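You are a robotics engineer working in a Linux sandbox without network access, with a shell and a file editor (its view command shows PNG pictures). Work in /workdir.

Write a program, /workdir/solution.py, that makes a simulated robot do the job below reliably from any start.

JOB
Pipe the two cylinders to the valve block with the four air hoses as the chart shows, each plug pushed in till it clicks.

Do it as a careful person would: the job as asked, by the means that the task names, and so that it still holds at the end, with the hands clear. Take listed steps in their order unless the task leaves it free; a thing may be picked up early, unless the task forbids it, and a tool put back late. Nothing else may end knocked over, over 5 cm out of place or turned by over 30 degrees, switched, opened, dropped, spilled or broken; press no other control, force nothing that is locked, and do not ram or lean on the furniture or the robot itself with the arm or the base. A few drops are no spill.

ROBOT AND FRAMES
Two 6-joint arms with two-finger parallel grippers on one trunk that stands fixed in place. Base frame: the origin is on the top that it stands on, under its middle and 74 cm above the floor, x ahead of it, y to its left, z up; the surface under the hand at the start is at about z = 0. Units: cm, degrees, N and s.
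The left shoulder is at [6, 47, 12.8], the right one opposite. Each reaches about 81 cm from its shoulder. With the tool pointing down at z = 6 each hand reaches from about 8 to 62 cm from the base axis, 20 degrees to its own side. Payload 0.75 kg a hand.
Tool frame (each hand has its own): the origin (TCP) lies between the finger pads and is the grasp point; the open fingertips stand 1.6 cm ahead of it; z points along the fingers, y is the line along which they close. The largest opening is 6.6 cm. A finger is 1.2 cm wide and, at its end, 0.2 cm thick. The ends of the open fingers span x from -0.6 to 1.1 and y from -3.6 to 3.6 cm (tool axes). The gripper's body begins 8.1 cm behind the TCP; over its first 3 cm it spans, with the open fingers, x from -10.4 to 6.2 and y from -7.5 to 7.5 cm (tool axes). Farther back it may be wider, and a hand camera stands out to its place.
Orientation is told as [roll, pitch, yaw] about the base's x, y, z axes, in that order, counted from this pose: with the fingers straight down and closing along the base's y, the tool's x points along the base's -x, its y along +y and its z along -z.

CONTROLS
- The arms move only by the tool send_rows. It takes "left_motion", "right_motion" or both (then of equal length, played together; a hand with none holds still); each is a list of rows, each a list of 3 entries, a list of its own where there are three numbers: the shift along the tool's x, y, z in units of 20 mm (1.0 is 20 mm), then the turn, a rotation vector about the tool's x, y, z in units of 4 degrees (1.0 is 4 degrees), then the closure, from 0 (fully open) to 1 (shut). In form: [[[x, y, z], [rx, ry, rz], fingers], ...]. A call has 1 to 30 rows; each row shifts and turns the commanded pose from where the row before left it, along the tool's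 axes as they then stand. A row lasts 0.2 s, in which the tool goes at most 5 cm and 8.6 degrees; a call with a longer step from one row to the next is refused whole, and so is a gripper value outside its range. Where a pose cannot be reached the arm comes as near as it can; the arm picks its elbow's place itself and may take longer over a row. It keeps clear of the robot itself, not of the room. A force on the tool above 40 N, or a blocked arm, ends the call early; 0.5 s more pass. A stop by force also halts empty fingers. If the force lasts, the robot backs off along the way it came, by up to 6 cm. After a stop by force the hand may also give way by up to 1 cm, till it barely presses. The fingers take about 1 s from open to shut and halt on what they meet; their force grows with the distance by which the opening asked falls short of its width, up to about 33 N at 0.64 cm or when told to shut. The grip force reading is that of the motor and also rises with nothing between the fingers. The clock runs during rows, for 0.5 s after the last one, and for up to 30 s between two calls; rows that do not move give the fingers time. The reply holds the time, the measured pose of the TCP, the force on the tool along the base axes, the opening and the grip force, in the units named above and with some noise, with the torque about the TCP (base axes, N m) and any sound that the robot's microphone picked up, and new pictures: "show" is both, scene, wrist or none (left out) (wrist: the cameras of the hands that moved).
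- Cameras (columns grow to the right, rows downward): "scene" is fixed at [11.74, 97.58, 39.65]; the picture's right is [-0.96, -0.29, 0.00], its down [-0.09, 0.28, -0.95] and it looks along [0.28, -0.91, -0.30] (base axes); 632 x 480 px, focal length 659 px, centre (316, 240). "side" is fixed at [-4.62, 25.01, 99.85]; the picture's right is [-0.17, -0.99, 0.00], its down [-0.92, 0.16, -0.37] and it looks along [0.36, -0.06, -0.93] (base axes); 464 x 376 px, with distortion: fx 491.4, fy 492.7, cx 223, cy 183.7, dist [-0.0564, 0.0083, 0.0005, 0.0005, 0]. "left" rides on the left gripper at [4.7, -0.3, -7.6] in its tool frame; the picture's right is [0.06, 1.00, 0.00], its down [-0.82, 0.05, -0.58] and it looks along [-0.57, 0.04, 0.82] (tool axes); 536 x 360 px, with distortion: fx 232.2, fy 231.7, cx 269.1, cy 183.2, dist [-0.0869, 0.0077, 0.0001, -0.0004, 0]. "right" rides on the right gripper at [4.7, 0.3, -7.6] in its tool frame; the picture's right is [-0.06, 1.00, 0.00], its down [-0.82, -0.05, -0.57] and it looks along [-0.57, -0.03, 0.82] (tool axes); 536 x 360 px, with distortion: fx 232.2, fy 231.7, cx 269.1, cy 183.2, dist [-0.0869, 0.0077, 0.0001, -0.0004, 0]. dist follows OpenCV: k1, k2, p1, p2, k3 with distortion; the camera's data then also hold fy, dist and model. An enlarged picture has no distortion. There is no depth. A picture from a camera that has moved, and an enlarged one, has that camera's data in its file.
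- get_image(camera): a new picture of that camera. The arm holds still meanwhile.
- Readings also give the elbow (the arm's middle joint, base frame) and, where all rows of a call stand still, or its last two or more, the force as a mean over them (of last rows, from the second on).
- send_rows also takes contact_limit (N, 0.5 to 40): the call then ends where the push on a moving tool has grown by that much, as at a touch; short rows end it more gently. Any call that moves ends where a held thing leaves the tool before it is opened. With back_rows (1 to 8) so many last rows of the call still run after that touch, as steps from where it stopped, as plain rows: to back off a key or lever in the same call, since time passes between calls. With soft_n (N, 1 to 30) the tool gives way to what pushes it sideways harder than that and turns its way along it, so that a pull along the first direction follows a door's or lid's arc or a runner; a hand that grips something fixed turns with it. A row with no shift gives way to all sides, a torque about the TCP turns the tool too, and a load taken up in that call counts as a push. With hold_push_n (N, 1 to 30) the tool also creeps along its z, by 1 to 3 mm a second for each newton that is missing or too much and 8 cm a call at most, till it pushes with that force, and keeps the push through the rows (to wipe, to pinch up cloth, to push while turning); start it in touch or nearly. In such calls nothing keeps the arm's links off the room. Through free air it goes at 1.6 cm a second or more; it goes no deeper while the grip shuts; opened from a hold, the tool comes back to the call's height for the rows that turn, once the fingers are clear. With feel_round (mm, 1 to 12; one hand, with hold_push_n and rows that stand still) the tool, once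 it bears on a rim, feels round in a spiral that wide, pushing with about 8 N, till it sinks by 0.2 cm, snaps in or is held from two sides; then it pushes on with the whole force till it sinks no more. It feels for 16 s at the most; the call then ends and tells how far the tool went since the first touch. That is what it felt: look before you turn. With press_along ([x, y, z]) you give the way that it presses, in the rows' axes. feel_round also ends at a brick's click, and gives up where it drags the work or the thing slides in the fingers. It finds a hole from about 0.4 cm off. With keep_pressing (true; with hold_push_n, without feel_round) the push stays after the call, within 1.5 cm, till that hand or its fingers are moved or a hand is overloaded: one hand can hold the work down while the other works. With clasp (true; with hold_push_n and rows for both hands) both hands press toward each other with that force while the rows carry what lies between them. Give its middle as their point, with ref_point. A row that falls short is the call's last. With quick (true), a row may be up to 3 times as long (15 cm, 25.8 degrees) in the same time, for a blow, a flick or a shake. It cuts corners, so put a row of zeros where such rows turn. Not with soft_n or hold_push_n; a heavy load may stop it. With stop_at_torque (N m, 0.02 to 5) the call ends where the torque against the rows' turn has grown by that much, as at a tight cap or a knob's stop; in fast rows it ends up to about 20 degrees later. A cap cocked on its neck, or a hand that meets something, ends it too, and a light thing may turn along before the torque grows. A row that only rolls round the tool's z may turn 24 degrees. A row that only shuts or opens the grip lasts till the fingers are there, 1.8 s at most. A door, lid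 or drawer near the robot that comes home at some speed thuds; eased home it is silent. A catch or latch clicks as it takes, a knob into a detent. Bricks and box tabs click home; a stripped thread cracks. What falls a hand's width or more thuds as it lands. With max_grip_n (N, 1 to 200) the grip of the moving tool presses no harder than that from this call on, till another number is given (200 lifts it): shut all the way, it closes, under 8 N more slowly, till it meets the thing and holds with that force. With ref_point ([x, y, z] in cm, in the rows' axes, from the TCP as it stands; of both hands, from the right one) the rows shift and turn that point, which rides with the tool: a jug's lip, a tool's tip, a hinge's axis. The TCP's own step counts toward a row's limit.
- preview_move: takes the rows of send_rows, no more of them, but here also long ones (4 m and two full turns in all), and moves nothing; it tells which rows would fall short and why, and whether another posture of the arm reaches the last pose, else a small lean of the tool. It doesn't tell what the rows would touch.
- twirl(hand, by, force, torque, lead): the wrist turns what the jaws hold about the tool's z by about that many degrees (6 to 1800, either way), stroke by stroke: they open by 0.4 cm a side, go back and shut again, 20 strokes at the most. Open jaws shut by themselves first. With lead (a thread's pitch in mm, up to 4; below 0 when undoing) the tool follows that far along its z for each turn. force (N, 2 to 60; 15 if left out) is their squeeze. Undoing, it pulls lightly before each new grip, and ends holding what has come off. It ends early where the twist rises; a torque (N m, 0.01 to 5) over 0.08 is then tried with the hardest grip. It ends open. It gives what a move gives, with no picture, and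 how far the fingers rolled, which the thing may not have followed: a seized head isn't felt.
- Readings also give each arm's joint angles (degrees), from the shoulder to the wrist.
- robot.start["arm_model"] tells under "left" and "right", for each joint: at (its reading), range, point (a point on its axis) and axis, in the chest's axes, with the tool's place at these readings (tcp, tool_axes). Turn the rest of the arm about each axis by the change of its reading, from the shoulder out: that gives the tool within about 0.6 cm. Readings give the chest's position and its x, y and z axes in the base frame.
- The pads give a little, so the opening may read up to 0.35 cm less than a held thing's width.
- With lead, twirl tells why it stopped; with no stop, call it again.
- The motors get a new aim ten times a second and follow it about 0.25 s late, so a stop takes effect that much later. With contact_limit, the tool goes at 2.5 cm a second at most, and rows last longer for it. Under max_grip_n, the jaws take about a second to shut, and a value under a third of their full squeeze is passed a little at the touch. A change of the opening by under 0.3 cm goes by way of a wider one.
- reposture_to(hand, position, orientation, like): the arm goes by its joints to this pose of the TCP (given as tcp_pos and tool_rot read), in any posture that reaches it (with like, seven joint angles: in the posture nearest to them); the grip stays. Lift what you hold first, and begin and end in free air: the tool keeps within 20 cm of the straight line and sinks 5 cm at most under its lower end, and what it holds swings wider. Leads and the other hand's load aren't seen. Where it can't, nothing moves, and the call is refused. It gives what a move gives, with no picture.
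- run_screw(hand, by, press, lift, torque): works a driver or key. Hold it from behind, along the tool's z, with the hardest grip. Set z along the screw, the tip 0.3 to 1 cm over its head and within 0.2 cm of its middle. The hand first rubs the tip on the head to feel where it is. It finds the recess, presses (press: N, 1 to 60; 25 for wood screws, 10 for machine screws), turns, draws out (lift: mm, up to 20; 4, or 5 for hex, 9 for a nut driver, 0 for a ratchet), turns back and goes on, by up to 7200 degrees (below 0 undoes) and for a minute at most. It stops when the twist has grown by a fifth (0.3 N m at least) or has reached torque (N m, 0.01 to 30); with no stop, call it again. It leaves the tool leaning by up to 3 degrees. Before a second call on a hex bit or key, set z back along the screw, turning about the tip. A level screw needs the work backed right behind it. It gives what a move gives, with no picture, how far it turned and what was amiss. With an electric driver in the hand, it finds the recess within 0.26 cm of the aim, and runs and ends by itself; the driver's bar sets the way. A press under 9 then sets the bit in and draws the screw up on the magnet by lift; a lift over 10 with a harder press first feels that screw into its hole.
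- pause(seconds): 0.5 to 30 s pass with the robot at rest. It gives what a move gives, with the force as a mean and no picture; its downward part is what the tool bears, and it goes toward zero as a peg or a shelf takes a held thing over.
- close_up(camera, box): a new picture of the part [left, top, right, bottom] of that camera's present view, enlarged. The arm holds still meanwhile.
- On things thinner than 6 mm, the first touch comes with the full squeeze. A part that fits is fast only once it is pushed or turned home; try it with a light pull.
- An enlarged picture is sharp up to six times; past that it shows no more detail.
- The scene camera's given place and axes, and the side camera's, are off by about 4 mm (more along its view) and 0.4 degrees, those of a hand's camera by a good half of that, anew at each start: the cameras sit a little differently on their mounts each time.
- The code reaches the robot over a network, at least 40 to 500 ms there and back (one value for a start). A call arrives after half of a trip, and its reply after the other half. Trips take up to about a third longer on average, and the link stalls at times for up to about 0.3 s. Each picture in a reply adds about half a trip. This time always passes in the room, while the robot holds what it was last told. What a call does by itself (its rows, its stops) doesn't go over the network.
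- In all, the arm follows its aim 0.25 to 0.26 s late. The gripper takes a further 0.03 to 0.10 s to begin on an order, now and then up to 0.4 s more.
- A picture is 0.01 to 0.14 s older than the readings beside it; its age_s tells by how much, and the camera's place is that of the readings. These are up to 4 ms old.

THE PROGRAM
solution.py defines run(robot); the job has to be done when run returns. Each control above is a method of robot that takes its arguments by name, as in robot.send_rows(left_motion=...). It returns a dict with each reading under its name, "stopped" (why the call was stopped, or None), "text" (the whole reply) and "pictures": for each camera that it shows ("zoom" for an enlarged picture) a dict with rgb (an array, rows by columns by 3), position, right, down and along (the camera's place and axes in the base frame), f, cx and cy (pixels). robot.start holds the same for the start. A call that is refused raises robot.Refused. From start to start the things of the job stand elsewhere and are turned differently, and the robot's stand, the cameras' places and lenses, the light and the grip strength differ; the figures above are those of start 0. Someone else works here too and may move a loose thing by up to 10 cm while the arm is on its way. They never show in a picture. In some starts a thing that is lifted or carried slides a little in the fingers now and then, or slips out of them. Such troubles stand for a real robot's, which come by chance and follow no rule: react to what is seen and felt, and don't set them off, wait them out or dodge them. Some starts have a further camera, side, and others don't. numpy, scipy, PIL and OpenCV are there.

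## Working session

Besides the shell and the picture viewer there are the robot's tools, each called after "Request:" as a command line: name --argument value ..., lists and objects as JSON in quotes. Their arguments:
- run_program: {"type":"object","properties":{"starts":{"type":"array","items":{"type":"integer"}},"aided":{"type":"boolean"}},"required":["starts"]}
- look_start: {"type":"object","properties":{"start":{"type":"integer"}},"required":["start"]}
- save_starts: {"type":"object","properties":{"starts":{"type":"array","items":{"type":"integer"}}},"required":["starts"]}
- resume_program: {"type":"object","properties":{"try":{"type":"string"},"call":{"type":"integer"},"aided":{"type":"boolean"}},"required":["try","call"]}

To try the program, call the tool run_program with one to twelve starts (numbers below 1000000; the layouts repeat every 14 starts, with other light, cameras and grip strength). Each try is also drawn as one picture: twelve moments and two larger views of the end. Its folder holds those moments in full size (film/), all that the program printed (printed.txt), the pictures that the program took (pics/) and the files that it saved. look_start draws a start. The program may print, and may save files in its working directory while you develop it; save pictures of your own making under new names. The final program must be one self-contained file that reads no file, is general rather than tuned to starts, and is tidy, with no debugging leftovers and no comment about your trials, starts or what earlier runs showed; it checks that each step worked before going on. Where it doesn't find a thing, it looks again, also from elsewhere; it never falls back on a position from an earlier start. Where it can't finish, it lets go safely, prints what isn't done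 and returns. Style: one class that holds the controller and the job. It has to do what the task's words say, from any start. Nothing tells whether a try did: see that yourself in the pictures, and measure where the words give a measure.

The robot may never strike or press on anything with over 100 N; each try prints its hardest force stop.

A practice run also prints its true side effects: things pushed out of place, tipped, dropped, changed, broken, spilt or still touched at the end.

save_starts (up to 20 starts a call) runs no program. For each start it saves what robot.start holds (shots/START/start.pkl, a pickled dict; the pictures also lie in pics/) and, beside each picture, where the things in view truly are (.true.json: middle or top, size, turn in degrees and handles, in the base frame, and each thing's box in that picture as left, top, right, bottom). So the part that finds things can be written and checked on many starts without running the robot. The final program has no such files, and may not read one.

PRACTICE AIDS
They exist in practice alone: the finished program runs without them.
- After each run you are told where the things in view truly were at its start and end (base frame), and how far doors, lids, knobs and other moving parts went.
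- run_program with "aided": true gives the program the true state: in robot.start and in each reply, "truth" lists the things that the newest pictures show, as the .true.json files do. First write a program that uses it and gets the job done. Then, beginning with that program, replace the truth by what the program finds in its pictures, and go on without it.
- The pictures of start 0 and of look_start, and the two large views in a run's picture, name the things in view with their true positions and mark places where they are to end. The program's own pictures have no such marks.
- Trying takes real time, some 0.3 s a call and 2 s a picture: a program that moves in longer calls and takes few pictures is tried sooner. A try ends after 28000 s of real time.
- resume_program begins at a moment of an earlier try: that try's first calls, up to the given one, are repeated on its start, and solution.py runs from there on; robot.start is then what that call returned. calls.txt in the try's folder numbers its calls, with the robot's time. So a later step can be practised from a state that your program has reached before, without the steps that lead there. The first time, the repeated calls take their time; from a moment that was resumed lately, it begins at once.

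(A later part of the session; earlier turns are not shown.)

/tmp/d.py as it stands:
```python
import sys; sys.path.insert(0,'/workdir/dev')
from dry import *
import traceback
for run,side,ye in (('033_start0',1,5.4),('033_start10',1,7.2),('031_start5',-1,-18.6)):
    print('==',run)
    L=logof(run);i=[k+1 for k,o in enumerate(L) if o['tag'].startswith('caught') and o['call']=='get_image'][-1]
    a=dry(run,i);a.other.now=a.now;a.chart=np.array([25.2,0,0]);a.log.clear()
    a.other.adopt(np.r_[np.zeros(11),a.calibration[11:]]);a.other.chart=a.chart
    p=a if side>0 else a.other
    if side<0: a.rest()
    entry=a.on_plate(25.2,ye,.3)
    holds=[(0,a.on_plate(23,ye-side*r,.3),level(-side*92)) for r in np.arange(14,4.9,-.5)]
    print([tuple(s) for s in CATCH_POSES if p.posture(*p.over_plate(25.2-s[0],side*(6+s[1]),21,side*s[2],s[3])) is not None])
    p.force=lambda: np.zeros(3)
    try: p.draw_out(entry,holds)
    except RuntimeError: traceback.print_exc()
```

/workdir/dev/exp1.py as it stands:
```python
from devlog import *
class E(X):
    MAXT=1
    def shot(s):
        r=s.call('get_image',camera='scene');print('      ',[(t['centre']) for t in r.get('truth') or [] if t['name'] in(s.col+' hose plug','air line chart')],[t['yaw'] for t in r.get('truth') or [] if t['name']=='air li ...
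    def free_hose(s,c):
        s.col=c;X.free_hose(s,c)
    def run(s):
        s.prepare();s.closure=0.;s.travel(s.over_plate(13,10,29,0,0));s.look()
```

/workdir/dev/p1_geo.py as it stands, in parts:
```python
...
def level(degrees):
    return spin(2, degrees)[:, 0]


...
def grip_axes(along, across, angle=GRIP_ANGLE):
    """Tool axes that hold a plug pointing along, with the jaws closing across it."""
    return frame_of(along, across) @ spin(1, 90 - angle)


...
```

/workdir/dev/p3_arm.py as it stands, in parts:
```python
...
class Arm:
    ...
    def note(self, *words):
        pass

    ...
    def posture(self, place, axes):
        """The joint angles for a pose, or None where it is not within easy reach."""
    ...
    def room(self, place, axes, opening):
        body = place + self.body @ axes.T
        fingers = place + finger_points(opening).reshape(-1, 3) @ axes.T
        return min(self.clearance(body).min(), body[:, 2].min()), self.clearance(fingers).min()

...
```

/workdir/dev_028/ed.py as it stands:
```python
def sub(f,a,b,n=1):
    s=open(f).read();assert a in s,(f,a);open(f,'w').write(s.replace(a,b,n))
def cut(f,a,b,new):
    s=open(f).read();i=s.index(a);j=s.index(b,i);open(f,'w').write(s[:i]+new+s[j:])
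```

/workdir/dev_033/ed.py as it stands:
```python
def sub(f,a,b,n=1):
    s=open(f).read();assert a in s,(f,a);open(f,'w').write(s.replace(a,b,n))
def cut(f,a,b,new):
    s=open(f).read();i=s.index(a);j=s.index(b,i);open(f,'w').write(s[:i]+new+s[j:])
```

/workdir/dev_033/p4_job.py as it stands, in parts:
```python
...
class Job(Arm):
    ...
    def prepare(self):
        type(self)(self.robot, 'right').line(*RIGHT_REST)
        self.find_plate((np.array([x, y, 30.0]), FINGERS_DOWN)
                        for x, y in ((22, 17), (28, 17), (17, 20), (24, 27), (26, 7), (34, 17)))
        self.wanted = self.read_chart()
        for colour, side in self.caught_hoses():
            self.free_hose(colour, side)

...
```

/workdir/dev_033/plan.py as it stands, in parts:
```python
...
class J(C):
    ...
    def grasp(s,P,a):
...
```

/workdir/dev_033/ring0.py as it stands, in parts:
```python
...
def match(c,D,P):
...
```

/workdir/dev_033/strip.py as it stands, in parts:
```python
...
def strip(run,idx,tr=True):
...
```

```bash
cd /workdir/dev; python3 -c "
from ed import *
sub('p4_job.py','''            if grasp is None or grasp.skew:
                continue
            self.note('hold\'''','''            if grasp is None or abs(grasp.skew) > 12:
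                continue
            self.note('hold\'''')"; python3 /tmp/d.py 2>&1 | grep -v "haul\|set_down\|creep" | cut -c1-130
```

```text
== 033_start0
[(6, 0, 0, 0), (9, 0, 0, 8), (9, 4, -35, 15), (12, 7, -40, 25), (14, 10, -40, 35)]
    > hold [23.  -8.6  0.3] [-0.03 -1.    0.  ] 1.9680000000000002
1 take_hose<draw_out 39.9 [22.77 -8.03  8.33] F [1.0, -0.9, -3.0] w 2.08   ['heard: snap']
2 take_hose<draw_out 40.9 [22.52 -7.67  3.46] F [1.0, -0.9, -3.0] w 2.08   ['heard: snap']
    > down [0. 0. 0.]
8 take_hose<draw_out 41.9 [22.79 -8.05  1.45] F [1.0, -0.9, -3.0] w 2.08   ['heard: snap']
9 take_hose<draw_out 42.1 [22.79 -8.05  1.45] F [1.0, -0.9, -3.0] w 0.28   ['heard: snap']
10 take_hose<draw_out 42.3 [23.16 -8.36  4.31] F [1.0, -0.9, -3.0] w 0.28   ['heard: snap']
11 take_hose<draw_out 42.3 [23.16 -8.36  4.31] F [1.0, -0.9, -3.0] w 0.28   ['heard: snap']
    > leg 0.9 [30. 35. 75. 30. 79. 68.]
    > leg 0.0 [30. 36. 74. 13. 97. 25.]
    > leg -0.3 [ 31.  37.  75. -15.  94. -28.]
12 draw_out 47.7 [20.97 13.7   4.58] F [1.0, -0.9, -3.0] w 0.28   ['heard: snap']
13 hold_chart<draw_out 51.5 [ 25.5  -26.72  17.7 ] F [-0.1, -0.1, -0.3] w 6.6 R  ['heard: snap']
14 hold_chart<draw_out 52.9 [ 29.6  -27.13   9.  ] F [-0.1, -0.1, -0.3] w 6.6 R  ['heard: snap']
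15 hold_chart<draw_out 54.3 [ 30.42 -17.29   9.  ] F [-0.1, -0.1, -0.3] w 6.6 R  ['heard: snap']
16 hold_chart<draw_out 54.5 [ 30.42 -17.29   9.  ] F [-0.1, -0.1, -0.3] w 0.28 R  ['heard: snap']
17 lead<hold_chart 54.9 [ 32.81 -20.51   5.62] F [-0.1, -0.1, -0.3] w 0.28 R  ['heard: snap']
37 lead<relax 66.1 [ 3.88 47.53  4.47] F [1.0, -0.9, -3.0] w 0.28   ['heard: snap']
38 draw_out 68.7 [14.64 27.81 32.94] F [1.0, -0.9, -3.0] w 0.28   ['heard: snap']
39 lead<relax 68.9 [ 32.86 -20.64   5.99] F [-0.1, -0.1, -0.3] w 0.28 R  ['heard: snap']
40 leave_chart<draw_out 69.9 [ 30.66 -17.47  10.13] F [-0.1, -0.1, -0.3] w 0.28 R  ['heard: snap']
41 leave_chart<draw_out 70.1 [ 30.66 -17.47  10.13] F [-0.1, -0.1, -0.3] w 6.6 R  ['heard: snap']
42 leave_chart<draw_out 71.5 [ 29.4  -27.2    8.68] F [-0.1, -0.1, -0.3] w 6.6 R  ['heard: snap']
43 leave_chart<draw_out 72.3 [ 25.3  -26.68  18.  ] F [-0.1, -0.1, -0.3] w 6.6 R  ['heard: snap']
44 rest<leave_chart 76.1 [  0.1  -55.48  25.  ] F [-0.1, -0.1, -0.3] w 6.6 R  ['heard: snap']
    > leg 1.9 [ 36.  37.  80.  33.  51. 104.]
45 draw_out 80.3 [21.05 -8.    2.24] F [1.0, -0.9, -3.0] w 0.28   ['heard: snap']
46 draw_out 80.5 [21.05 -8.    2.24] F [1.0, -0.9, -3.0] w 2.0   ['heard: snap']
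47 draw_out 81.1 [21.08 -8.02 11.19] F [1.0, -0.9, -3.0] w 2.0   ['heard: snap']
== 033_start10
[(6, 0, 0, 0), (9, 0, 0, 8), (9, 4, -35, 15), (12, 7, -40, 25), (14, 10, -40, 35)]
    > hold [23.  -6.8  0.3] [-0.03 -1.    0.  ] 1.9680000000000002
1 take_hose<draw_out 36.6 [22.77 -6.23  8.3 ] F [-1.6, 0.8, -2.2] w 2.08   ['heard: snap']
2 take_hose<draw_out 37.6 [22.52 -5.91  3.45] F [-1.6, 0.8, -2.2] w 2.08   ['heard: snap']
    > down [0. 0. 0.]
8 take_hose<draw_out 38.6 [22.79 -6.25  1.44] F [-1.6, 0.8, -2.2] w 2.08   ['heard: snap']
9 take_hose<draw_out 38.8 [22.79 -6.25  1.44] F [-1.6, 0.8, -2.2] w 0.28   ['heard: snap']
10 take_hose<draw_out 39.0 [23.17 -6.5   4.38] F [-1.6, 0.8, -2.2] w 0.28   ['heard: snap']
11 take_hose<draw_out 39.0 [23.17 -6.5   4.38] F [-1.6, 0.8, -2.2] w 0.28   ['heard: snap']
    > leg 0.9 [25. 47. 55. 28. 89. 68.]
    > leg 0.1 [ 26.  48.  52.  11. 108.  22.]
    > leg -0.2 [ 26.  48.  54. -17. 102. -36.]
12 draw_out 44.4 [20.97 15.5   4.58] F [-1.6, 0.8, -2.2] w 0.28   ['heard: snap']
13 hold_chart<draw_out 48.2 [ 25.49 -26.72  17.67] F [-0.1, 0.0, 1.0] w 6.6 R  ['heard: snap']
14 hold_chart<draw_out 49.6 [ 29.6  -27.16   9.  ] F [-0.1, 0.0, 1.0] w 6.6 R  ['heard: snap']
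15 hold_chart<draw_out 51.0 [ 30.42 -17.27   9.  ] F [-0.1, 0.0, 1.0] w 6.6 R  ['heard: snap']
16 hold_chart<draw_out 51.2 [ 30.42 -17.27   9.  ] F [-0.1, 0.0, 1.0] w 0.28 R  ['heard: snap']
17 lead<hold_chart 51.6 [ 32.77 -20.87   5.36] F [-0.1, 0.0, 1.0] w 0.28 R  ['heard: snap']
37 lead<relax 60.2 [ 3.86 49.35  4.42] F [-1.6, 0.8, -2.2] w 0.28   ['heard: snap']
38 draw_out 62.8 [14.62 27.79 32.79] F [-1.6, 0.8, -2.2] w 0.28   ['heard: snap']
39 lead<relax 63.0 [ 32.87 -20.99   5.77] F [-0.1, 0.0, 1.0] w 0.28 R  ['heard: snap']
40 leave_chart<draw_out 64.2 [ 30.66 -17.48  10.21] F [-0.1, 0.0, 1.0] w 0.28 R  ['heard: snap']
41 leave_chart<draw_out 64.4 [ 30.66 -17.48  10.21] F [-0.1, 0.0, 1.0] w 6.6 R  ['heard: snap']
42 leave_chart<draw_out 65.8 [ 29.45 -27.2    8.65] F [-0.1, 0.0, 1.0] w 6.6 R  ['heard: snap']
43 leave_chart<draw_out 66.6 [ 25.3  -26.65  18.  ] F [-0.1, 0.0, 1.0] w 6.6 R  ['heard: snap']
44 rest<leave_chart 70.4 [ -6.43 -55.27  25.  ] F [-0.1, 0.0, 1.0] w 6.6 R  ['heard: snap']
    > leg 1.9 [ 31.  46.  64.  31.  60. 103.]
45 draw_out 74.6 [21.05 -6.2   2.24] F [-1.6, 0.8, -2.2] w 0.28   ['heard: snap']
46 draw_out 74.8 [21.05 -6.2   2.24] F [-1.6, 0.8, -2.2] w 2.0   ['heard: snap']
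47 draw_out 75.4 [21.08 -6.22 11.26] F [-1.6, 0.8, -2.2] w 2.0   ['heard: snap']
== 031_start5
1 rest 37.7 [ 1.66 26.02 25.02] F [0.7, 0.8, -2.9] w 6.6   ['heard: snap']
[(12, 7, -40, 25), (14, 10, -40, 35)]
    > hold [23.  -4.6  0.3] [-0.03  1.    0.  ] 1.9680000000000002
2 take_hose<draw_out 41.5 [22.69 -5.2   8.25] F [0.6, 0.2, 0.2] w 2.08 R  ['heard: snap']
3 take_hose<draw_out 42.5 [22.64 -5.51  3.42] F [0.6, 0.2, 0.2] w 2.08 R  ['heard: snap']
    > down [ 0. -0.  0.]
9 take_hose<draw_out 43.5 [22.78 -5.15  1.44] F [0.6, 0.2, 0.2] w 2.08 R  ['heard: snap']
10 take_hose<draw_out 43.7 [22.78 -5.15  1.44] F [0.6, 0.2, 0.2] w 0.28 R  ['heard: snap']
11 take_hose<draw_out 43.9 [23.   -4.85  4.54] F [0.6, 0.2, 0.2] w 0.28 R  ['heard: snap']
12 take_hose<draw_out 43.9 [23.   -4.85  4.54] F [0.6, 0.2, 0.2] w 0.28 R  ['heard: snap']
    > leg 1.0 [-45.  58.  32. -30.  89. -91.]
    > leg 0.0 [-45.  61.  26. -21. 115. -46.]
    > leg -0.2 [-46.  62.  27.   9. 119.  18.]
13 draw_out 49.3 [ 20.97 -26.9    4.58] F [0.6, 0.2, 0.2] w 0.28 R  ['heard: snap']
14 hold_chart<draw_out 53.1 [25.72 26.92 17.53] F [0.7, 0.8, -2.9] w 6.6   ['heard: snap']
15 hold_chart<draw_out 54.5 [29.45 26.93  9.  ] F [0.7, 0.8, -2.9] w 6.6   ['heard: snap']
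16 hold_chart<draw_out 55.9 [30.45 17.48  9.58] F [0.7, 0.8, -2.9] w 6.6   ['heard: snap']
17 hold_chart<draw_out 56.1 [30.45 17.48  9.58] F [0.7, 0.8, -2.9] w 0.28   ['heard: snap']
18 lead<hold_chart 56.3 [31.04 20.39  7.18] F [0.7, 0.8, -2.9] w 0.28   ['heard: snap']
32 lead<relax 64.1 [  9.27 -49.88   4.43] F [0.6, 0.2, 0.2] w 0.28 R  ['heard: snap']
33 draw_out 66.1 [ 14.55 -27.53  21.23] F [0.6, 0.2, 0.2] w 0.28 R  ['heard: snap']
34 lead<relax 66.3 [31.14 20.5   6.89] F [0.7, 0.8, -2.9] w 0.28   ['heard: snap']
35 leave_chart<draw_out 67.1 [30.83 17.52  9.22] F [0.7, 0.8, -2.9] w 0.28   ['heard: snap']
36 leave_chart<draw_out 67.3 [30.83 17.52  9.22] F [0.7, 0.8, -2.9] w 6.6   ['heard: snap']
37 leave_chart<draw_out 68.7 [29.4  27.1   8.25] F [0.7, 0.8, -2.9] w 6.6   ['heard: snap']
38 leave_chart<draw_out 69.5 [25.18 26.73 18.47] F [0.7, 0.8, -2.9] w 6.6   ['heard: snap']
39 rest<leave_chart 73.3 [ 1.83 25.92 25.  ] F [0.7, 0.8, -2.9] w 6.6   ['heard: snap']
    > leg 1.7 [ -50.   62.   33.  -22.   65. -131.]
40 draw_out 77.1 [21.05 -5.2   2.24] F [0.6, 0.2, 0.2] w 0.28 R  ['heard: snap']
41 draw_out 77.3 [21.05 -5.2   2.24] F [0.6, 0.2, 0.2] w 2.0 R  ['heard: snap']
42 draw_out 77.9 [20.83 -5.48 10.15] F [0.6, 0.2, 0.2] w 2.0 R  ['heard: snap']
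```

```bash
cd /workdir/dev; python3 -c "
from ed import *
sub('p4_job.py','''            if self.posture(place, axes) is not None:
                return place, axes
        raise RuntimeError('the hose cannot''','''            if self.posture(place, axes) is not None and self.room(place, axes, 1)[0] > 1.5:
                return place, axes
        raise RuntimeError('the hose cannot''')
sub('exp1.py','''s.prepare();''','''
        try: s.prepare()
        except RuntimeError as e: print('TROUBLE',e);return
        ''')
"; python3 /tmp/d.py 2>&1 | grep -E "leg|Error|==| draw_out" | cut -c1-100; cat exp1.py | tail -6; cat ../solution.py
```

```text
== 033_start0
12 draw_out 47.7 [21.2  13.96  4.94] F [1.0, -0.9, -3.0] w 0.28   ['heard: snap']
38 draw_out 67.9 [14.64 27.81 32.94] F [1.0, -0.9, -3.0] w 0.28   ['heard: snap']
45 draw_out 79.5 [21.03 -8.29  2.36] F [1.0, -0.9, -3.0] w 0.28   ['heard: snap']
46 draw_out 79.7 [21.03 -8.29  2.36] F [1.0, -0.9, -3.0] w 2.0   ['heard: snap']
47 draw_out 80.3 [21.05 -8.31 11.33] F [1.0, -0.9, -3.0] w 2.0   ['heard: snap']
== 033_start10
12 draw_out 44.4 [21.18 15.83  4.96] F [-1.6, 0.8, -2.2] w 0.28   ['heard: snap']
  File "/workdir/dev/p4_job.py", line 224, in draw_out
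    raise RuntimeError('the hose cannot be drawn out within reach')
RuntimeError: the hose cannot be drawn out within reach
37 draw_out 63.2 [14.62 27.79 32.79] F [-1.6, 0.8, -2.2] w 0.28   ['heard: snap']
44 draw_out 75.0 [21.03 -6.49  2.36] F [-1.6, 0.8, -2.2] w 0.28   ['heard: snap']
45 draw_out 75.2 [21.03 -6.49  2.36] F [-1.6, 0.8, -2.2] w 2.0   ['heard: snap']
46 draw_out 75.8 [21.03 -6.49 10.36] F [-1.6, 0.8, -2.2] w 2.0   ['heard: snap']
== 031_start5
        s.col=c;X.free_hose(s,c)
    def run(s):
        
        try: s.prepare()
        except RuntimeError as e: print('TROUBLE',e);return
        s.closure=0.;s.travel(s.over_plate(13,10,29,0,0));s.look()
import sys; sys.path.insert(0,'/workdir/dev')
from exp1 import *
def run(robot): E(robot).go()
```

```bash
cd /workdir/dev; python3 -c "
from ed import *
cut('p4_job.py','''        for angle in (GRIP_ANGLE, 75, 90, 105, 120):''','    def pinch_poses','''        turns = [grip_axes(level(heading), np.cross(level(heading), UP), angle) for angle in range(GRIP_ANGLE, 121, 10)]
        poses = [(np.r_[spot[:2], height] - axes[:, 2] * GRIP_AHEAD, axes) for axes in turns]
        poses = [pose for pose in poses if self.posture(*pose) is not None]
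        if not poses:
            raise RuntimeError('the hose cannot be drawn out within reach')
        return max(poses, key=lambda pose: min(self.room(*pose, 1)[0], 1.5))

''')
sub('p4_job.py','reach * 0.7, reach * height','reach * 0.8, reach * height')
sub('p4_job.py','((0.75, 0.35), (0.4, 0.35), (0, 0.25))','((0.75, 0.3), (0.4, 0.3), (0, 0.25))')
"; python3 /tmp/d.py 2>&1 | grep -E "leg|Error|==| draw_out" | cut -c1-100
```

```text
== 033_start0
    > leg 1.5 [31. 34. 78. 13. 94. 25.]
    > leg 1.0 [ 28.  29.  87. -11.  82. -31.]
12 draw_out 47.9 [20.43 15.23  5.39] F [1.0, -0.9, -3.0] w 0.28   ['heard: snap']
38 draw_out 67.7 [14.82 27.71 32.88] F [1.0, -0.9, -3.0] w 0.28   ['heard: snap']
45 draw_out 79.3 [21.04 -8.19  2.33] F [1.0, -0.9, -3.0] w 0.28   ['heard: snap']
46 draw_out 79.5 [21.04 -8.19  2.33] F [1.0, -0.9, -3.0] w 2.0   ['heard: snap']
47 draw_out 80.1 [21.06 -8.21 11.29] F [1.0, -0.9, -3.0] w 2.0   ['heard: snap']
== 033_start10
    > leg 1.5 [ 26.  45.  60.  11. 104.  22.]
    > leg 1.0 [ 23.  38.  69. -12.  88. -37.]
12 draw_out 44.4 [20.43 17.07  5.48] F [-1.6, 0.8, -2.2] w 0.28   ['heard: snap']
38 draw_out 63.8 [14.62 27.79 32.79] F [-1.6, 0.8, -2.2] w 0.28   ['heard: snap']
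45 draw_out 75.6 [21.04 -6.39  2.33] F [-1.6, 0.8, -2.2] w 0.28   ['heard: snap']
46 draw_out 75.8 [21.04 -6.39  2.33] F [-1.6, 0.8, -2.2] w 2.0   ['heard: snap']
47 draw_out 76.4 [21.06 -6.41 11.36] F [-1.6, 0.8, -2.2] w 2.0   ['heard: snap']
== 031_start5
    > leg 1.5 [-46.  56.  38. -21. 108. -45.]
    > leg 0.9 [-44.  45.  57.   6.  97.  17.]
13 draw_out 49.5 [ 20.47 -28.39   5.51] F [0.6, 0.2, 0.2] w 0.28 R  ['heard: snap']
33 draw_out 65.7 [ 14.63 -27.5   21.18] F [0.6, 0.2, 0.2] w 0.28 R  ['heard: snap']
    > leg 1.7 [ -50.   62.   33.  -22.   65. -131.]
40 draw_out 76.7 [21.05 -5.2   2.24] F [0.6, 0.2, 0.2] w 0.28 R  ['heard: snap']
41 draw_out 76.9 [21.05 -5.2   2.24] F [0.6, 0.2, 0.2] w 2.0 R  ['heard: snap']
42 draw_out 77.5 [20.83 -5.48 10.15] F [0.6, 0.2, 0.2] w 2.0 R  ['heard: snap']
```

Request:
run_program --starts '[0,11,10,4,5]' --aided true

```text
start 0: the program ran to its end; ended at 222 s after 147 calls; force stops 0; side effects: none; picture: runs/034_start0/film.png
truly, at the start (base frame, cm): blue air hose middle [42.6, 6.4, 0.3]; blue hose plug middle [43.2, 27.4, 0.6], turned 179.0 degrees; blue hose plug middle [42.2, -14.5, 0.6], turned 0.0 degrees; yellow air hose middle [38.0, 21.1, 0.3]; yellow hose plug middle [39.2, 42.0, 0.6], turned -4.0 degrees; yellow hose plug middle [36.8, 0.2, 0.6], turned 177.0 degrees; red air hose middle [48.9, 21.5, 0.4]; red hose plug middle [51.7, 42.2, 0.7], turned -12.0 degrees; red hose plug middle [46.3, 0.8, 0.6], turned 175.0 degrees; black air hose middle [41.3, 12.7, 0.5]; black hose plug middle [40.7, 33.6, 0.6], turned -180.0 degrees; black hose plug middle [45.4, -7.7, 0.6], turned 19.0 degrees; air line chart middle [58.2, 15.1, 13.3], turned -90.0 degrees; plug-in relay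 middle [31.8, -22.8, 2.0], turned -90.0 degrees; red fuse middle [25.8, -22.8, 1.9], turned -90.0 degrees; terminal plug middle [19.8, -26.0, 1.7], turned -90.0 degrees
truly, at the end (base frame, cm): blue air hose middle [42.8, 5.6, 0.3]; blue hose plug middle [43.0, 26.4, 0.7], turned 175.0 degrees; blue hose plug middle [47.3, -14.5, 0.7], turned -159.0 degrees; yellow air hose middle [35.0, 22.2, 0.4]; yellow hose plug middle [38.5, 42.7, 0.7], turned -20.0 degrees; yellow hose plug middle [35.3, 1.3, 0.7], turned -170.0 degrees; red air hose middle [36.2, 49.2, -1.4]; red hose plug middle [31.7, 58.6, -13.9], turned 154.0 degrees; black air hose middle [41.6, 12.0, 0.4]; black hose plug middle [42.5, 32.8, 0.7], turned -4.0 degrees; black hose plug middle [45.8, -8.0, 0.7], turned -152.0 degrees; power converter middle [25.8, -37.2, 1.8], turned -90.0 degrees; plug-in relay middle [31.8, -37.2, 2.0], turned -90.0 degrees; logic card middle [25.8, -32.4, 2.3], turned -90.0 degrees; terminal plug middle [19.8, -34.0, 1.7], turned -90.0 degrees; plug-in relay middle [31.8, -32.4, 2.0], turned -90.0 degrees

start 11: the program ran to its end; ended at 121 s after 92 calls; force stops 0; side effects: none; picture: runs/034_start11/film.png
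truly, at the start (base frame, cm): blue air hose middle [44.1, 6.8, 0.3]; blue hose plug middle [43.0, 27.7, 0.6], turned -177.0 degrees; blue hose plug middle [45.4, -14.2, 0.6], turned 3.0 degrees; yellow air hose middle [35.5, 14.9, 1.4]; yellow hose plug middle [31.8, 35.0, 1.9], turned -104.0 degrees; yellow hose plug middle [36.7, -5.9, 0.6], turned 0.0 degrees; red air hose middle [47.6, 21.4, 0.4]; red hose plug middle [50.2, 42.2, 0.7], turned -16.0 degrees; red hose plug middle [45.5, 0.7, 0.7], turned 173.0 degrees; black air hose middle [38.0, 23.2, 0.3]; black hose plug middle [36.0, 44.1, 0.6], turned -171.0 degrees; black hose plug middle [40.0, 2.3, 0.6], turned 5.0 degrees; plug-in relay middle [31.8, -22.8, 2.0], turned -90.0 degrees; red fuse middle [25.8, -22.8, 1.9], turned -90.0 degrees; terminal plug middle [19.8, -26.0, 1.7], turned -90.0 degrees; plug-in relay middle [31.8, -27.6, 2.0], turned -90.0 degrees
truly, at the end (base frame, cm): blue air hose middle [43.2, 6.5, 0.3]; blue hose plug middle [41.2, 27.4, 0.6], turned 7.0 degrees; blue hose plug middle [44.3, -14.4, 0.7], turned -176.0 degrees; yellow air hose middle [34.1, 14.9, 1.2]; yellow hose plug middle [32.5, 35.3, 1.8], turned -176.0 degrees; yellow hose plug middle [37.7, -5.7, 0.7], turned 8.0 degrees; red air hose middle [38.8, 46.7, 0.7]; red hose plug middle [50.4, 34.1, 1.0], turned 71.0 degrees; red hose plug middle [27.7, 54.0, 0.7], turned -59.0 degrees; black air hose middle [36.8, 23.3, 0.3]; black hose plug middle [35.9, 44.1, 0.7], turned -171.0 degrees; black hose plug middle [39.4, 2.9, 0.7], turned -161.0 degrees; power converter middle [25.8, -37.2, 1.8], turned -90.0 degrees; logic card middle [25.8, -32.4, 2.3], turned -90.0 degrees; plug-in relay middle [31.8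, -37.2, 2.0], turned -90.0 degrees; terminal plug middle [19.8, -34.0, 1.7], turned -90.0 degrees

start 10: the program ran to its end; ended at 126 s after 89 calls; force stops 0; side effects: none; picture: runs/034_start10/film.png
truly, at the start (base frame, cm): blue air hose middle [47.8, 4.8, 0.3]; blue hose plug middle [47.9, 25.8, 0.6], turned 179.0 degrees; blue hose plug middle [47.9, -16.2, 0.6], turned 0.0 degrees; yellow air hose middle [42.2, 22.7, 0.3]; yellow hose plug middle [47.0, 43.0, 0.6], turned -11.0 degrees; yellow hose plug middle [39.3, 2.1, 0.6], turned -178.0 degrees; red air hose middle [52.8, 20.4, 0.4]; red hose plug middle [55.3, 41.1, 0.7], turned 176.0 degrees; red hose plug middle [50.8, -0.2, 0.7], turned -4.0 degrees; black air hose middle [42.8, 23.6, 0.3]; black hose plug middle [41.9, 44.5, 0.6], turned 180.0 degrees; black hose plug middle [44.3, 2.7, 0.6], turned -4.0 degrees; red fuse middle [30.8, -22.8, 1.9], turned -90.0 degrees; plug-in relay middle [36.8, -22.8, 2.0], turned -90.0 degrees; terminal plug middle [24.8, -26.0, 1.7], turned -90.0 degrees; yellow fuse middle [30.8, -27.6, 1.9], turned -90.0 degrees
truly, at the end (base frame, cm): blue air hose middle [46.3, 5.1, 0.3]; blue hose plug middle [46.0, 26.0, 0.6], turned 4.0 degrees; blue hose plug middle [47.7, -15.8, 0.7], turned -173.0 degrees; yellow air hose middle [41.2, 23.7, 0.4]; yellow hose plug middle [43.2, 44.5, 0.7], turned -1.0 degrees; yellow hose plug middle [38.8, 2.9, 0.7], turned 178.0 degrees; red air hose middle [43.5, 47.1, 0.2]; red hose plug middle [55.5, 42.3, 0.8], turned 136.0 degrees; red hose plug middle [37.8, 58.3, -8.6], turned -145.0 degrees; black air hose middle [41.8, 23.6, 0.3]; black hose plug middle [41.8, 44.5, 0.7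], turned 1.0 degrees; black hose plug middle [43.4, 2.7, 0.7], turned 16.0 degrees; terminal plug middle [24.8, -34.0, 1.7], turned -90.0 degrees; power converter middle [30.8, -37.2, 1.8], turned -90.0 degrees; logic card middle [30.8, -32.4, 2.3], turned -90.0 degrees; plug-in relay middle [36.8, -37.2, 2.0], turned -90.0 degrees

start 4: the program ran to its end; ended at 108 s after 57 calls; force stops 0; side effects: none; picture: runs/034_start4/film.png
truly, at the start (base frame, cm): blue air hose middle [41.7, 24.6, 0.5]; blue hose plug middle [38.7, 45.0, 0.7], turned 14.0 degrees; blue hose plug middle [38.8, 4.2, 0.7], turned 168.0 degrees; yellow air hose middle [39.7, 7.8, 0.4]; yellow hose plug middle [34.8, 27.7, 0.6], turned 25.0 degrees; yellow hose plug middle [40.5, -13.1, 0.6], turned -179.0 degrees; red air hose middle [47.7, 21.3, 0.4]; red hose plug middle [50.6, 42.0, 0.7], turned 176.0 degrees; red hose plug middle [45.5, 0.6, 0.6], turned -5.0 degrees; black air hose middle [38.0, 13.6, 0.4]; black hose plug middle [46.9, 32.2, 0.7], turned 147.0 degrees; black hose plug middle [36.0, -6.7, 0.6], turned 7.0 degrees; plug-in relay middle [31.8, -37.2, 2.0], turned -90.0 degrees; relay unit chassis middle [30.3, -56.0, 4.1], turned -90.0 degrees; plug-in relay middle [31.8, -32.4, 2.0], turned -90.0 degrees; power converter middle [25.8, -37.2, 1.8], turned -90.0 degrees
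truly, at the end (base frame, cm): blue air hose middle [41.3, 24.7, 0.5]; blue hose plug middle [38.9, 45.1, 0.7], turned 15.0 degrees; blue hose plug middle [36.3, 5.0, 0.7], turned 154.0 degrees; yellow air hose middle [39.4, 7.8, 0.4]; yellow hose plug middle [36.3, 28.5, 0.7], turned 12.0 degrees; yellow hose plug middle [40.4, -13.1, 0.7], turned -179.0 degrees; red air hose middle [47.4, 32.8, 1.0]; red hose plug middle [50.8, 42.4, 0.7], turned 1.0 degrees; red hose plug middle [34.4, 38.7, 0.7], turned -106.0 degrees; black air hose middle [37.6, 14.0, 0.3]; black hose plug middle [46.8, 32.3, 0.7], turned 149.0 degrees; black hose plug middle [35.7, -6.1, 0.7], turned 8.0 degrees; air line chart middle [59.4, 15.1, 13.3], turned -92.0 degrees; power converter middle [25.8, -37.2, 1.8], turned -90.0 degrees; logic card middle [25.8, -32.4, 2.3], turned -90.0 degrees; plug-in relay middle [31.8, -37.2, 2.0], turned -90.0 degrees
TROUBLE the hose could not be taken

start 5: the program ran to its end; ended at 66 s after 38 calls; force stops 0; side effects: none; picture: runs/034_start5/film.png
truly, at the start (base frame, cm): blue air hose middle [47.0, 8.8, 0.4]; blue hose plug middle [42.5, 29.0, 0.6], turned -158.0 degrees; blue hose plug middle [52.3, -11.0, 0.7], turned 14.0 degrees; yellow air hose middle [36.9, 22.0, 0.3]; yellow hose plug middle [37.1, 43.0, 0.6], turned -1.0 degrees; yellow hose plug middle [36.5, 1.0, 0.6], turned 179.0 degrees; red air hose middle [46.2, 20.1, 0.3]; red hose plug middle [45.8, 41.0, 0.6], turned 2.0 degrees; red hose plug middle [46.4, -0.9, 0.6], turned -179.0 degrees; black air hose middle [40.4, 20.5, 0.3]; black hose plug middle [40.6, 41.4, 0.7], turned 179.0 degrees; black hose plug middle [40.1, -0.5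, 0.7], turned -1.0 degrees; plug-in relay middle [31.8, -37.2, 2.0], turned -90.0 degrees; relay unit chassis middle [30.3, -56.0, 4.1], turned -90.0 degrees; plug-in relay middle [31.8, -32.4, 2.0], turned -90.0 degrees; power converter middle [25.8, -37.2, 1.8], turned -90.0 degrees
truly, at the end (base frame, cm): blue air hose middle [47.0, 8.8, 0.4]; blue hose plug middle [42.5, 29.0, 0.6], turned -158.0 degrees; blue hose plug middle [52.3, -11.0, 0.7], turned 14.0 degrees; yellow air hose middle [36.9, 22.0, 0.3]; yellow hose plug middle [37.1, 43.0, 0.6], turned -1.0 degrees; yellow hose plug middle [36.5, 1.0, 0.6], turned 179.0 degrees; red air hose middle [46.2, 20.1, 0.3]; red hose plug middle [45.8, 41.0, 0.6], turned 2.0 degrees; red hose plug middle [46.4, -0.9, 0.6], turned -179.0 degrees; black air hose middle [40.4, 20.5, 0.3]; black hose plug middle [40.6, 41.4, 0.7], turned 179.0 degrees; black hose plug middle [40.1, -0.5, 0.7], turned -1.0 degrees; plug-in relay middle [31.8, -22.8, 2.0], turned -90.0 degrees; air line chart middle [58.2, 15.1, 13.3], turned -90.0 degrees; red fuse middle [25.8, -22.8, 1.9], turned -90.0 degrees; plug-in relay middle [31.8, -27.6, 2.0], turned -90.0 degrees
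TROUBLE the hose could not be taken
```

```bash
cd /workdir/runs; cat > /workdir/dev/hl.py <<'E'
import sys,re
for run in sys.argv[1:]:
    print('==',run);h=''
    for l in open(f'/workdir/runs/{run}/trace.txt'):
        l=l.rstrip()
        if '> haul' in l: h=l[11:];continue
        if l.startswith('       [['):
            l=re.sub(r', 13\.3','',l.strip());l=l[:l.index(']]')+2]+l[l.index(']]')+2:].split(']')[0]+']'
            print('  ',h.ljust(22),l);h='';continue
        if h and 'PIC' not in l and ' haul<' not in l: print('  ',h);h=''
        if re.search(r'> (catch|hold|down|edge)|TROUBLE|blocked|force',l) or re.match(r'\d+ draw_out',l): print(l[:130])
E
python3 ../dev/hl.py 034_start0 034_start11 034_start10 034_start4 034_start5
```

```text
== 034_start0
    > edge red 1.21 3.3369326720436656 27.22761891229497
    > catch 1.17 [-0.16  5.6   0.3 ]
    > hold [23.58 -7.56  0.3 ] [ 0. -1. -0.] 3.1995508124446266
    > down [-0.07 -0.07  0.19]
35 draw_out<free_hose 67.1 [20.35 14.29  4.91] F [-2.8, 2.1, 0.2] w 0.11
                          [[51.1, 42.2, 0.7], [38.7, 33.0, 1.2], [58.2, 15.0]] [-90.0]
                          [[51.3, 42.0, 0.7], [38.9, 32.9, 1.2], [59.6, 14.5]] [-92.0]
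   0.0 -1.6 0.11 0.3
50 draw_out<free_hose 97.4 [22.5  10.44  2.22] F [4.9, -2.8, -0.4] w 0.11
51 draw_out<free_hose 98.8 [22.52 10.45  2.26] F [4.8, -2.2, -1.8] w 2.03
52 draw_out<free_hose 100.3 [22.32 10.53 10.09] F [0.3, 0.0, -3.1] w 2.03
    > catch 1.01 [-0.4   5.44  0.3 ]
    > hold [17.61 15.    0.3 ] [-0.66  0.75 -0.  ] 1.2000000000000002
    > down [-0.01  0.02  0.04]
66 draw_out<free_hose 123.5 [21.83 14.28  4.67] F [-2.7, 1.2, -0.2] w 0.23
                          [[51.7, 42.1, 0.7], [43.4, 32.3, 2.8], [59.5, 14.6]] [-92.0]
                          [[51.8, 42.1, 0.7], [43.5, 32.3, 2.8], [59.6, 14.7]] [-92.0]
   0.0 -0.4 0.23 0.31     [[51.7, 42.1, 0.7], [42.6, 34.2, 2.8], [59.7, 14.7]] [-92.0]
   2.0 4.9 0.23 0.31      [[51.6, 42.1, 0.7], [41.8, 35.8, 3.8], [59.7, 14.7]] [-92.0]
   3.8 -3.8 0.23 0.31     [[51.4, 42.1, 0.7], [40.9, 37.5, 3.5], [59.7, 14.7]] [-92.0]
   5.7 6.3 0.23 0.31      [[51.4, 42.1, 0.7], [40.2, 38.4, 3.6], [59.7, 14.7]] [-92.0]
   6.8 11.1 0.23 0.29     [[51.4, 42.3, 0.7], [39.6, 39.6, 3.4], [59.3, 15.0]] [-91.0]
   8.0 15.8 0.23 0.35     [[51.1, 41.8, 0.7], [40.6, 41.2, 3.7], [59.1, 15.1]] [-90.0]
   9.1 7.0 0.23 0.36      [[50.8, 41.1, 0.7], [38.9, 42.5, 3.5], [58.7, 15.4]] [-89.0]
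   10.9 17.1 0.23 0.36    [[50.7, 41.3, 0.7], [39.5, 43.8, 3.5], [58.7, 15.4]] [-89.0]
   11.9 9.9 0.23 0.36     [[50.6, 40.7, 0.8], [37.9, 45.1, 3.5], [58.3, 15.7]] [-89.0]
   13.8 19.1 0.23 0.37    [[50.5, 40.5, 0.8], [38.5, 45.9, 3.6], [58.3, 15.7]] [-89.0]
   14.1 10.8 0.23 0.37    [[49.6, 39.3, 0.8], [36.8, 47.7, 3.5], [58.0, 16.0]] [-89.0]
   16.6 15.5 0.23 0.37    [[49.5, 39.6, 0.8], [37.1, 48.6, 3.5], [57.9, 16.1]] [-88.0]
   17.2 18.5 0.23 0.37    [[49.2, 39.4, 0.8], [35.1, 48.9, 3.5], [57.5, 16.4]] [-88.0]
   18.4 14.8 0.23 0.37    [[48.9, 39.1, 0.8], [36.1, 50.7, 3.5], [57.4, 16.4]] [-88.0]
   19.5 12.6 0.21 0.37    [[48.6, 39.6, 0.9], [34.7, 52.0, 3.5], [56.9, 16.9]] [-88.0]
   21.3 19.5 0.2 0.37     [[48.7, 40.0, 0.9], [35.4, 52.8, 3.5], [56.9, 16.9]] [-88.0]
   21.7 13.2 0.2 0.37     [[48.3, 39.6, 0.9], [33.9, 54.0, 3.6], [56.6, 17.1]] [-87.0]
   23.4 20.1 0.2 0.37     [[48.3, 39.6, 0.9], [34.5, 55.1, 3.6], [56.5, 17.1]] [-87.0]
   24.0 12.4 0.2 0.37     [[48.5, 39.6, 1.0], [32.9, 56.2, 3.7], [56.2, 17.3]] [-87.0]
   25.8 19.4 0.2 0.34     [[48.8, 39.5, 0.9], [33.3, 57.4, 3.6], [56.2, 17.3]] [-87.0]
   26.7 14.0 0.22 0.34    [[50.3, 38.6, 0.9], [32.0, 58.1, 3.7], [56.2, 17.4]] [-87.0]
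   27.9 20.0 0.22 0.34    [[52.2, 37.7, 1.0], [32.5, 59.2, 3.6], [56.2, 17.4]] [-87.0]
   28.4 12.7 0.22 0.34    [[54.3, 31.4, 1.0], [30.8, 60.4, 3.7], [55.9, 17.6]] [-87.0]
   30.1 17.5 0.22 0.34    [[54.0, 31.5, 1.0], [31.5, 61.2, 3.5], [55.9, 17.6]] [-87.0]
   31.0 16.6 0.22 0.34    [[52.8, 31.6, 1.0], [29.3, 61.6, 3.7], [55.7, 17.7]] [-86.0]
   32.3 19.5 0.22 0.34    [[52.7, 31.5, 1.0], [30.6, 62.9, 3.4], [55.7, 17.7]] [-86.0]
   32.8 14.6 0.22 0.34    [[51.0, 31.7, 0.9], [28.3, 63.3, 3.6], [55.4, 17.9]] [-86.0]
   34.2 18.7 0.22 0.34    [[50.7, 31.5, 0.9], [29.9, 64.8, 3.4], [55.4, 17.9]] [-86.0]
   34.9 15.1 0.22 0.34    [[47.4, 31.4, 1.3], [26.5, 66.5, 3.9], [55.2, 18.1]] [-86.0]
   37.4 4.9 0.22 0.34     [[47.2, 31.6, 1.3], [27.3, 67.9, 3.4], [55.2, 18.0]] [-86.0]
   38.6 14.7 0.22 0.34
141 draw_out<free_hose 210.9 [ 7.46 45.38  2.3 ] F [-3.2, -0.2, 0.8] w 0.22
142 draw_out<free_hose 212.1 [ 7.53 45.35  2.32] F [-3.1, 0.7, -0.1] w 2.03   ['heard: thud']
143 draw_out<free_hose 213.5 [ 7.59 45.33 10.17] F [-0.3, -0.3, -2.4] w 2.03
== 034_start11
    > edge red 1.17 1.7857366691565741 27.111110732521283
    > catch 1.17 [-0.16  9.6   0.3 ]
    > hold [22.71 -4.54  0.3 ] [-0.06 -1.   -0.  ] 1.9680000000000002
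    > down [0.01 0.03 0.16]
35 draw_out<free_hose 59.5 [19.92 18.65  4.87] F [6.6, -2.2, -0.4] w 0.17
                          [[50.7, 42.1, 0.7], [34.7, 32.9, 0.9], [58.2, 15.0]] [-90.0]
                          [[50.8, 41.9, 0.7], [34.7, 33.1, 0.9], [59.3, 14.4]] [-93.0]
   0.0 3.4 0.18 0.3       [[50.7, 41.9, 0.7], [34.4, 33.9, 1.0], [59.3, 14.4]] [-93.0]
   1.9 -3.7 0.18 0.3      [[50.8, 41.7, 0.7], [34.1, 34.2, 1.0], [59.3, 14.4]] [-93.0]
   3.2 11.2 0.14 0.3      [[50.7, 41.4, 0.7], [34.0, 34.4, 0.9], [58.6, 14.8]] [-91.0]
   4.7 13.0 0.14 0.3      [[50.3, 40.8, 0.7], [33.9, 35.5, 0.9], [58.0, 15.1]] [-89.0]
   6.4 13.7 0.14 0.31     [[49.9, 40.2, 0.8], [33.8, 36.2, 0.8], [57.3, 15.4]] [-87.0]
   7.8 16.0 0.14 0.36     [[49.5, 39.6, 0.8], [33.9, 37.9, 0.8], [57.1, 15.6]] [-87.0]
   8.9 9.8 0.14 0.36      [[49.8, 39.4, 1.1], [33.7, 38.7, 0.8], [56.6, 16.0]] [-87.0]
   10.9 15.9 0.14 0.37    [[53.9, 39.3, 0.7], [32.3, 41.1, 0.9], [56.5, 16.0]] [-87.0]
   12.1 15.8 0.14 0.37    [[55.2, 37.9, 0.8], [27.4, 45.3, 0.9], [56.3, 16.1]] [-86.0]
   13.8 15.1 0.14 0.37    [[57.3, 33.5, 1.0], [28.5, 46.3, 0.9], [56.1, 16.3]] [-86.0]
   14.8 12.0 0.14 0.37    [[55.9, 30.6, 1.0], [27.5, 47.0, 0.9], [55.8, 16.6]] [-86.0]
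   16.6 17.4 0.14 0.37    [[55.5, 30.9, 1.1], [27.9, 48.1, 0.9], [55.5, 16.8]] [-85.0]
   17.3 14.5 0.14 0.37    [[54.6, 31.1, 1.1], [25.5, 48.8, 0.9], [54.8, 17.2]] [-85.0]
   19.3 18.3 0.14 0.38    [[54.6, 31.2, 1.0], [26.4, 50.4, 0.9], [54.8, 17.2]] [-85.0]
   19.9 13.1 0.13 0.38    [[53.4, 31.8, 1.1], [25.4, 51.0, 0.9], [54.0, 17.8]] [-84.0]
   21.5 20.3 0.13 0.38    [[53.3, 31.9, 1.1], [25.8, 51.9, 0.9], [54.0, 17.8]] [-84.0]
   22.0 12.7 0.14 0.38    [[52.1, 32.2, 1.1], [24.5, 52.5, 0.9], [53.6, 18.0]] [-83.0]
   23.7 19.7 0.15 0.41    [[52.0, 32.3, 1.1], [24.8, 53.5, 0.9], [53.6, 18.1]] [-83.0]
   24.3 14.0 0.11 0.39
86 draw_out<free_hose 111.9 [11.66 37.12  2.17] F [-4.1, 1.1, 2.5] w 0.11
87 draw_out<free_hose 112.9 [11.7  37.09  2.15] F [-4.3, 1.2, 1.4] w 2.05
88 draw_out<free_hose 114.2 [11.83 36.93  9.87] F [0.3, 0.5, -3.3] w 2.05
== 034_start10
    > edge red 1.19 1.9658735457008034 26.15452663894889
    > catch 1.08 [-0.16  7.28  0.3 ]
    > hold [22.76 -6.84  0.3 ] [ 0.03 -1.    0.  ] 1.9680000000000002
    > down [ 0.08 -0.09  0.13]
34 draw_out<free_hose 61.5 [19.65 16.6   5.04] F [6.8, -2.8, -1.3] w 0.16
                          [[55.1, 41.1, 0.7], [41.2, 36.1, 1.1], [63.2, 15.0]] [-90.0]
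                          [[55.1, 41.3, 0.7], [41.3, 36.1, 1.1], [64.8, 15.4]] [-89.0]
   0.0 2.3 0.16 0.33      [[55.0, 41.3, 0.7], [40.5, 37.4, 1.3], [64.8, 15.4]] [-89.0]
   1.7 -4.1 0.15 0.33     [[55.0, 41.0, 0.7], [39.4, 38.7, 1.1], [64.6, 15.4]] [-88.0]
   3.1 12.0 0.15 0.33     [[54.4, 40.5, 0.7], [38.7, 39.8, 1.1], [63.9, 15.9]] [-87.0]
   4.5 12.8 0.15 0.37     [[53.5, 39.8, 0.7], [38.1, 41.3, 1.1], [63.3, 16.4]] [-86.0]
   6.1 14.2 0.15 0.37     [[52.4, 38.6, 0.7], [36.9, 43.0, 1.1], [62.8, 16.8]] [-86.0]
   7.8 14.6 0.14 0.37     [[52.3, 38.8, 0.8], [37.9, 44.2, 1.1], [62.6, 16.9]] [-86.0]
   9.1 5.0 0.14 0.37      [[52.3, 39.3, 0.9], [36.5, 46.6, 1.1], [61.9, 17.5]] [-85.0]
   10.9 15.9 0.14 0.37    [[52.2, 39.2, 0.9], [36.5, 47.2, 1.1], [61.7, 17.7]] [-85.0]
   12.1 15.9 0.14 0.37    [[52.3, 39.6, 1.1], [35.1, 49.3, 1.1], [61.3, 18.0]] [-84.0]
   13.9 13.0 0.13 0.37    [[52.5, 39.7, 1.3], [34.4, 50.8, 1.1], [61.0, 18.2, 13.4]] [-84.0]
   15.4 15.0 0.13 0.36    [[54.0, 40.7, 1.2], [33.6, 51.9, 1.0], [60.8, 18.3, 13.4]] [-84.0]
   16.8 15.1 0.14 0.36    [[56.6, 40.7, 0.8], [33.8, 52.6, 1.1], [60.6, 18.4, 13.4]] [-83.0]
   18.0 9.9 0.14 0.36     [[55.3, 40.0, 1.0], [32.3, 54.6, 1.1], [60.3, 18.7, 13.4]] [-83.0]
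   20.0 16.2 0.14 0.36    [[55.4, 39.7, 1.1], [32.5, 55.1, 1.1], [60.3, 18.7, 13.4]] [-83.0]
   21.0 11.2 0.14 0.36    [[54.7, 40.7, 1.0], [35.0, 57.4, -2.0], [59.3, 19.4, 13.4]] [-82.0]
   22.9 18.1 0.12 0.36    [[55.1, 41.0, 0.9], [35.8, 57.2, -2.6], [59.3, 19.4, 13.4]] [-82.0]
   23.4 13.7 0.12 0.36    [[54.9, 41.6, 0.9], [34.2, 58.2, -2.7], [58.7, 19.9, 13.4]] [-82.0]
   25.1 19.2 0.09 0.38
83 draw_out<free_hose 116.8 [10.09 35.58  2.22] F [-3.1, 0.9, 1.0] w 0.09
84 draw_out<free_hose 117.9 [10.13 35.57  2.2 ] F [-2.4, 1.7, 2.1] w 2.02
85 draw_out<free_hose 119.2 [10.14 35.48  9.89] F [-0.1, 0.4, -2.6] w 2.02
== 034_start4
    > edge red 1.21 2.411680258276016 27.055753220650313
    > catch 1.11 [-0.16  8.64  0.3 ]
    > hold [22.58 -5.45  0.3 ] [-0.03 -1.   -0.  ] 1.9680000000000002
    > down [ 0.13 -0.06  0.16]
34 draw_out<free_hose 66.7 [19.69 17.96  4.82] F [5.2, -3.0, -1.3] w 0.12
                          [[50.3, 42.0, 0.7], [35.7, 37.5, 1.0], [58.1, 15.0]] [-90.0]
                          [[50.7, 41.9, 0.7], [35.7, 37.5, 1.0], [59.9, 14.7]] [-91.0]
   0.0 2.6 0.12 0.29      [[50.6, 41.9, 0.7], [34.9, 39.1, 1.1], [59.9, 14.7]] [-91.0]
   1.8 -3.8 0.12 0.29     [[50.6, 41.8, 0.7], [34.1, 40.2, 1.1], [59.8, 14.8]] [-91.0]
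   2.9 12.1 0.1 0.28
53 draw_out<free_hose 101.3 [20.   16.98  2.38] F [5.0, -1.8, -0.7] w 0.12
54 draw_out<free_hose 102.6 [20.03 16.95  2.32] F [4.9, -2.6, -1.0] w 2.02
55 draw_out<free_hose 104.1 [19.77 17.03 10.22] F [0.3, -1.4, -3.4] w 2.02
    > catch 1.07 [-0.16  9.2   0.3 ]
TROUBLE the hose could not be taken
== 034_start5
    > edge blue 0.77 3.897759460226254 -26.28172799181614
    > catch 1.14 [ -0.16 -19.12   0.3 ]
    > catch 1.14 [ -0.16 -18.88   0.3 ]
TROUBLE the hose could not be taken
```

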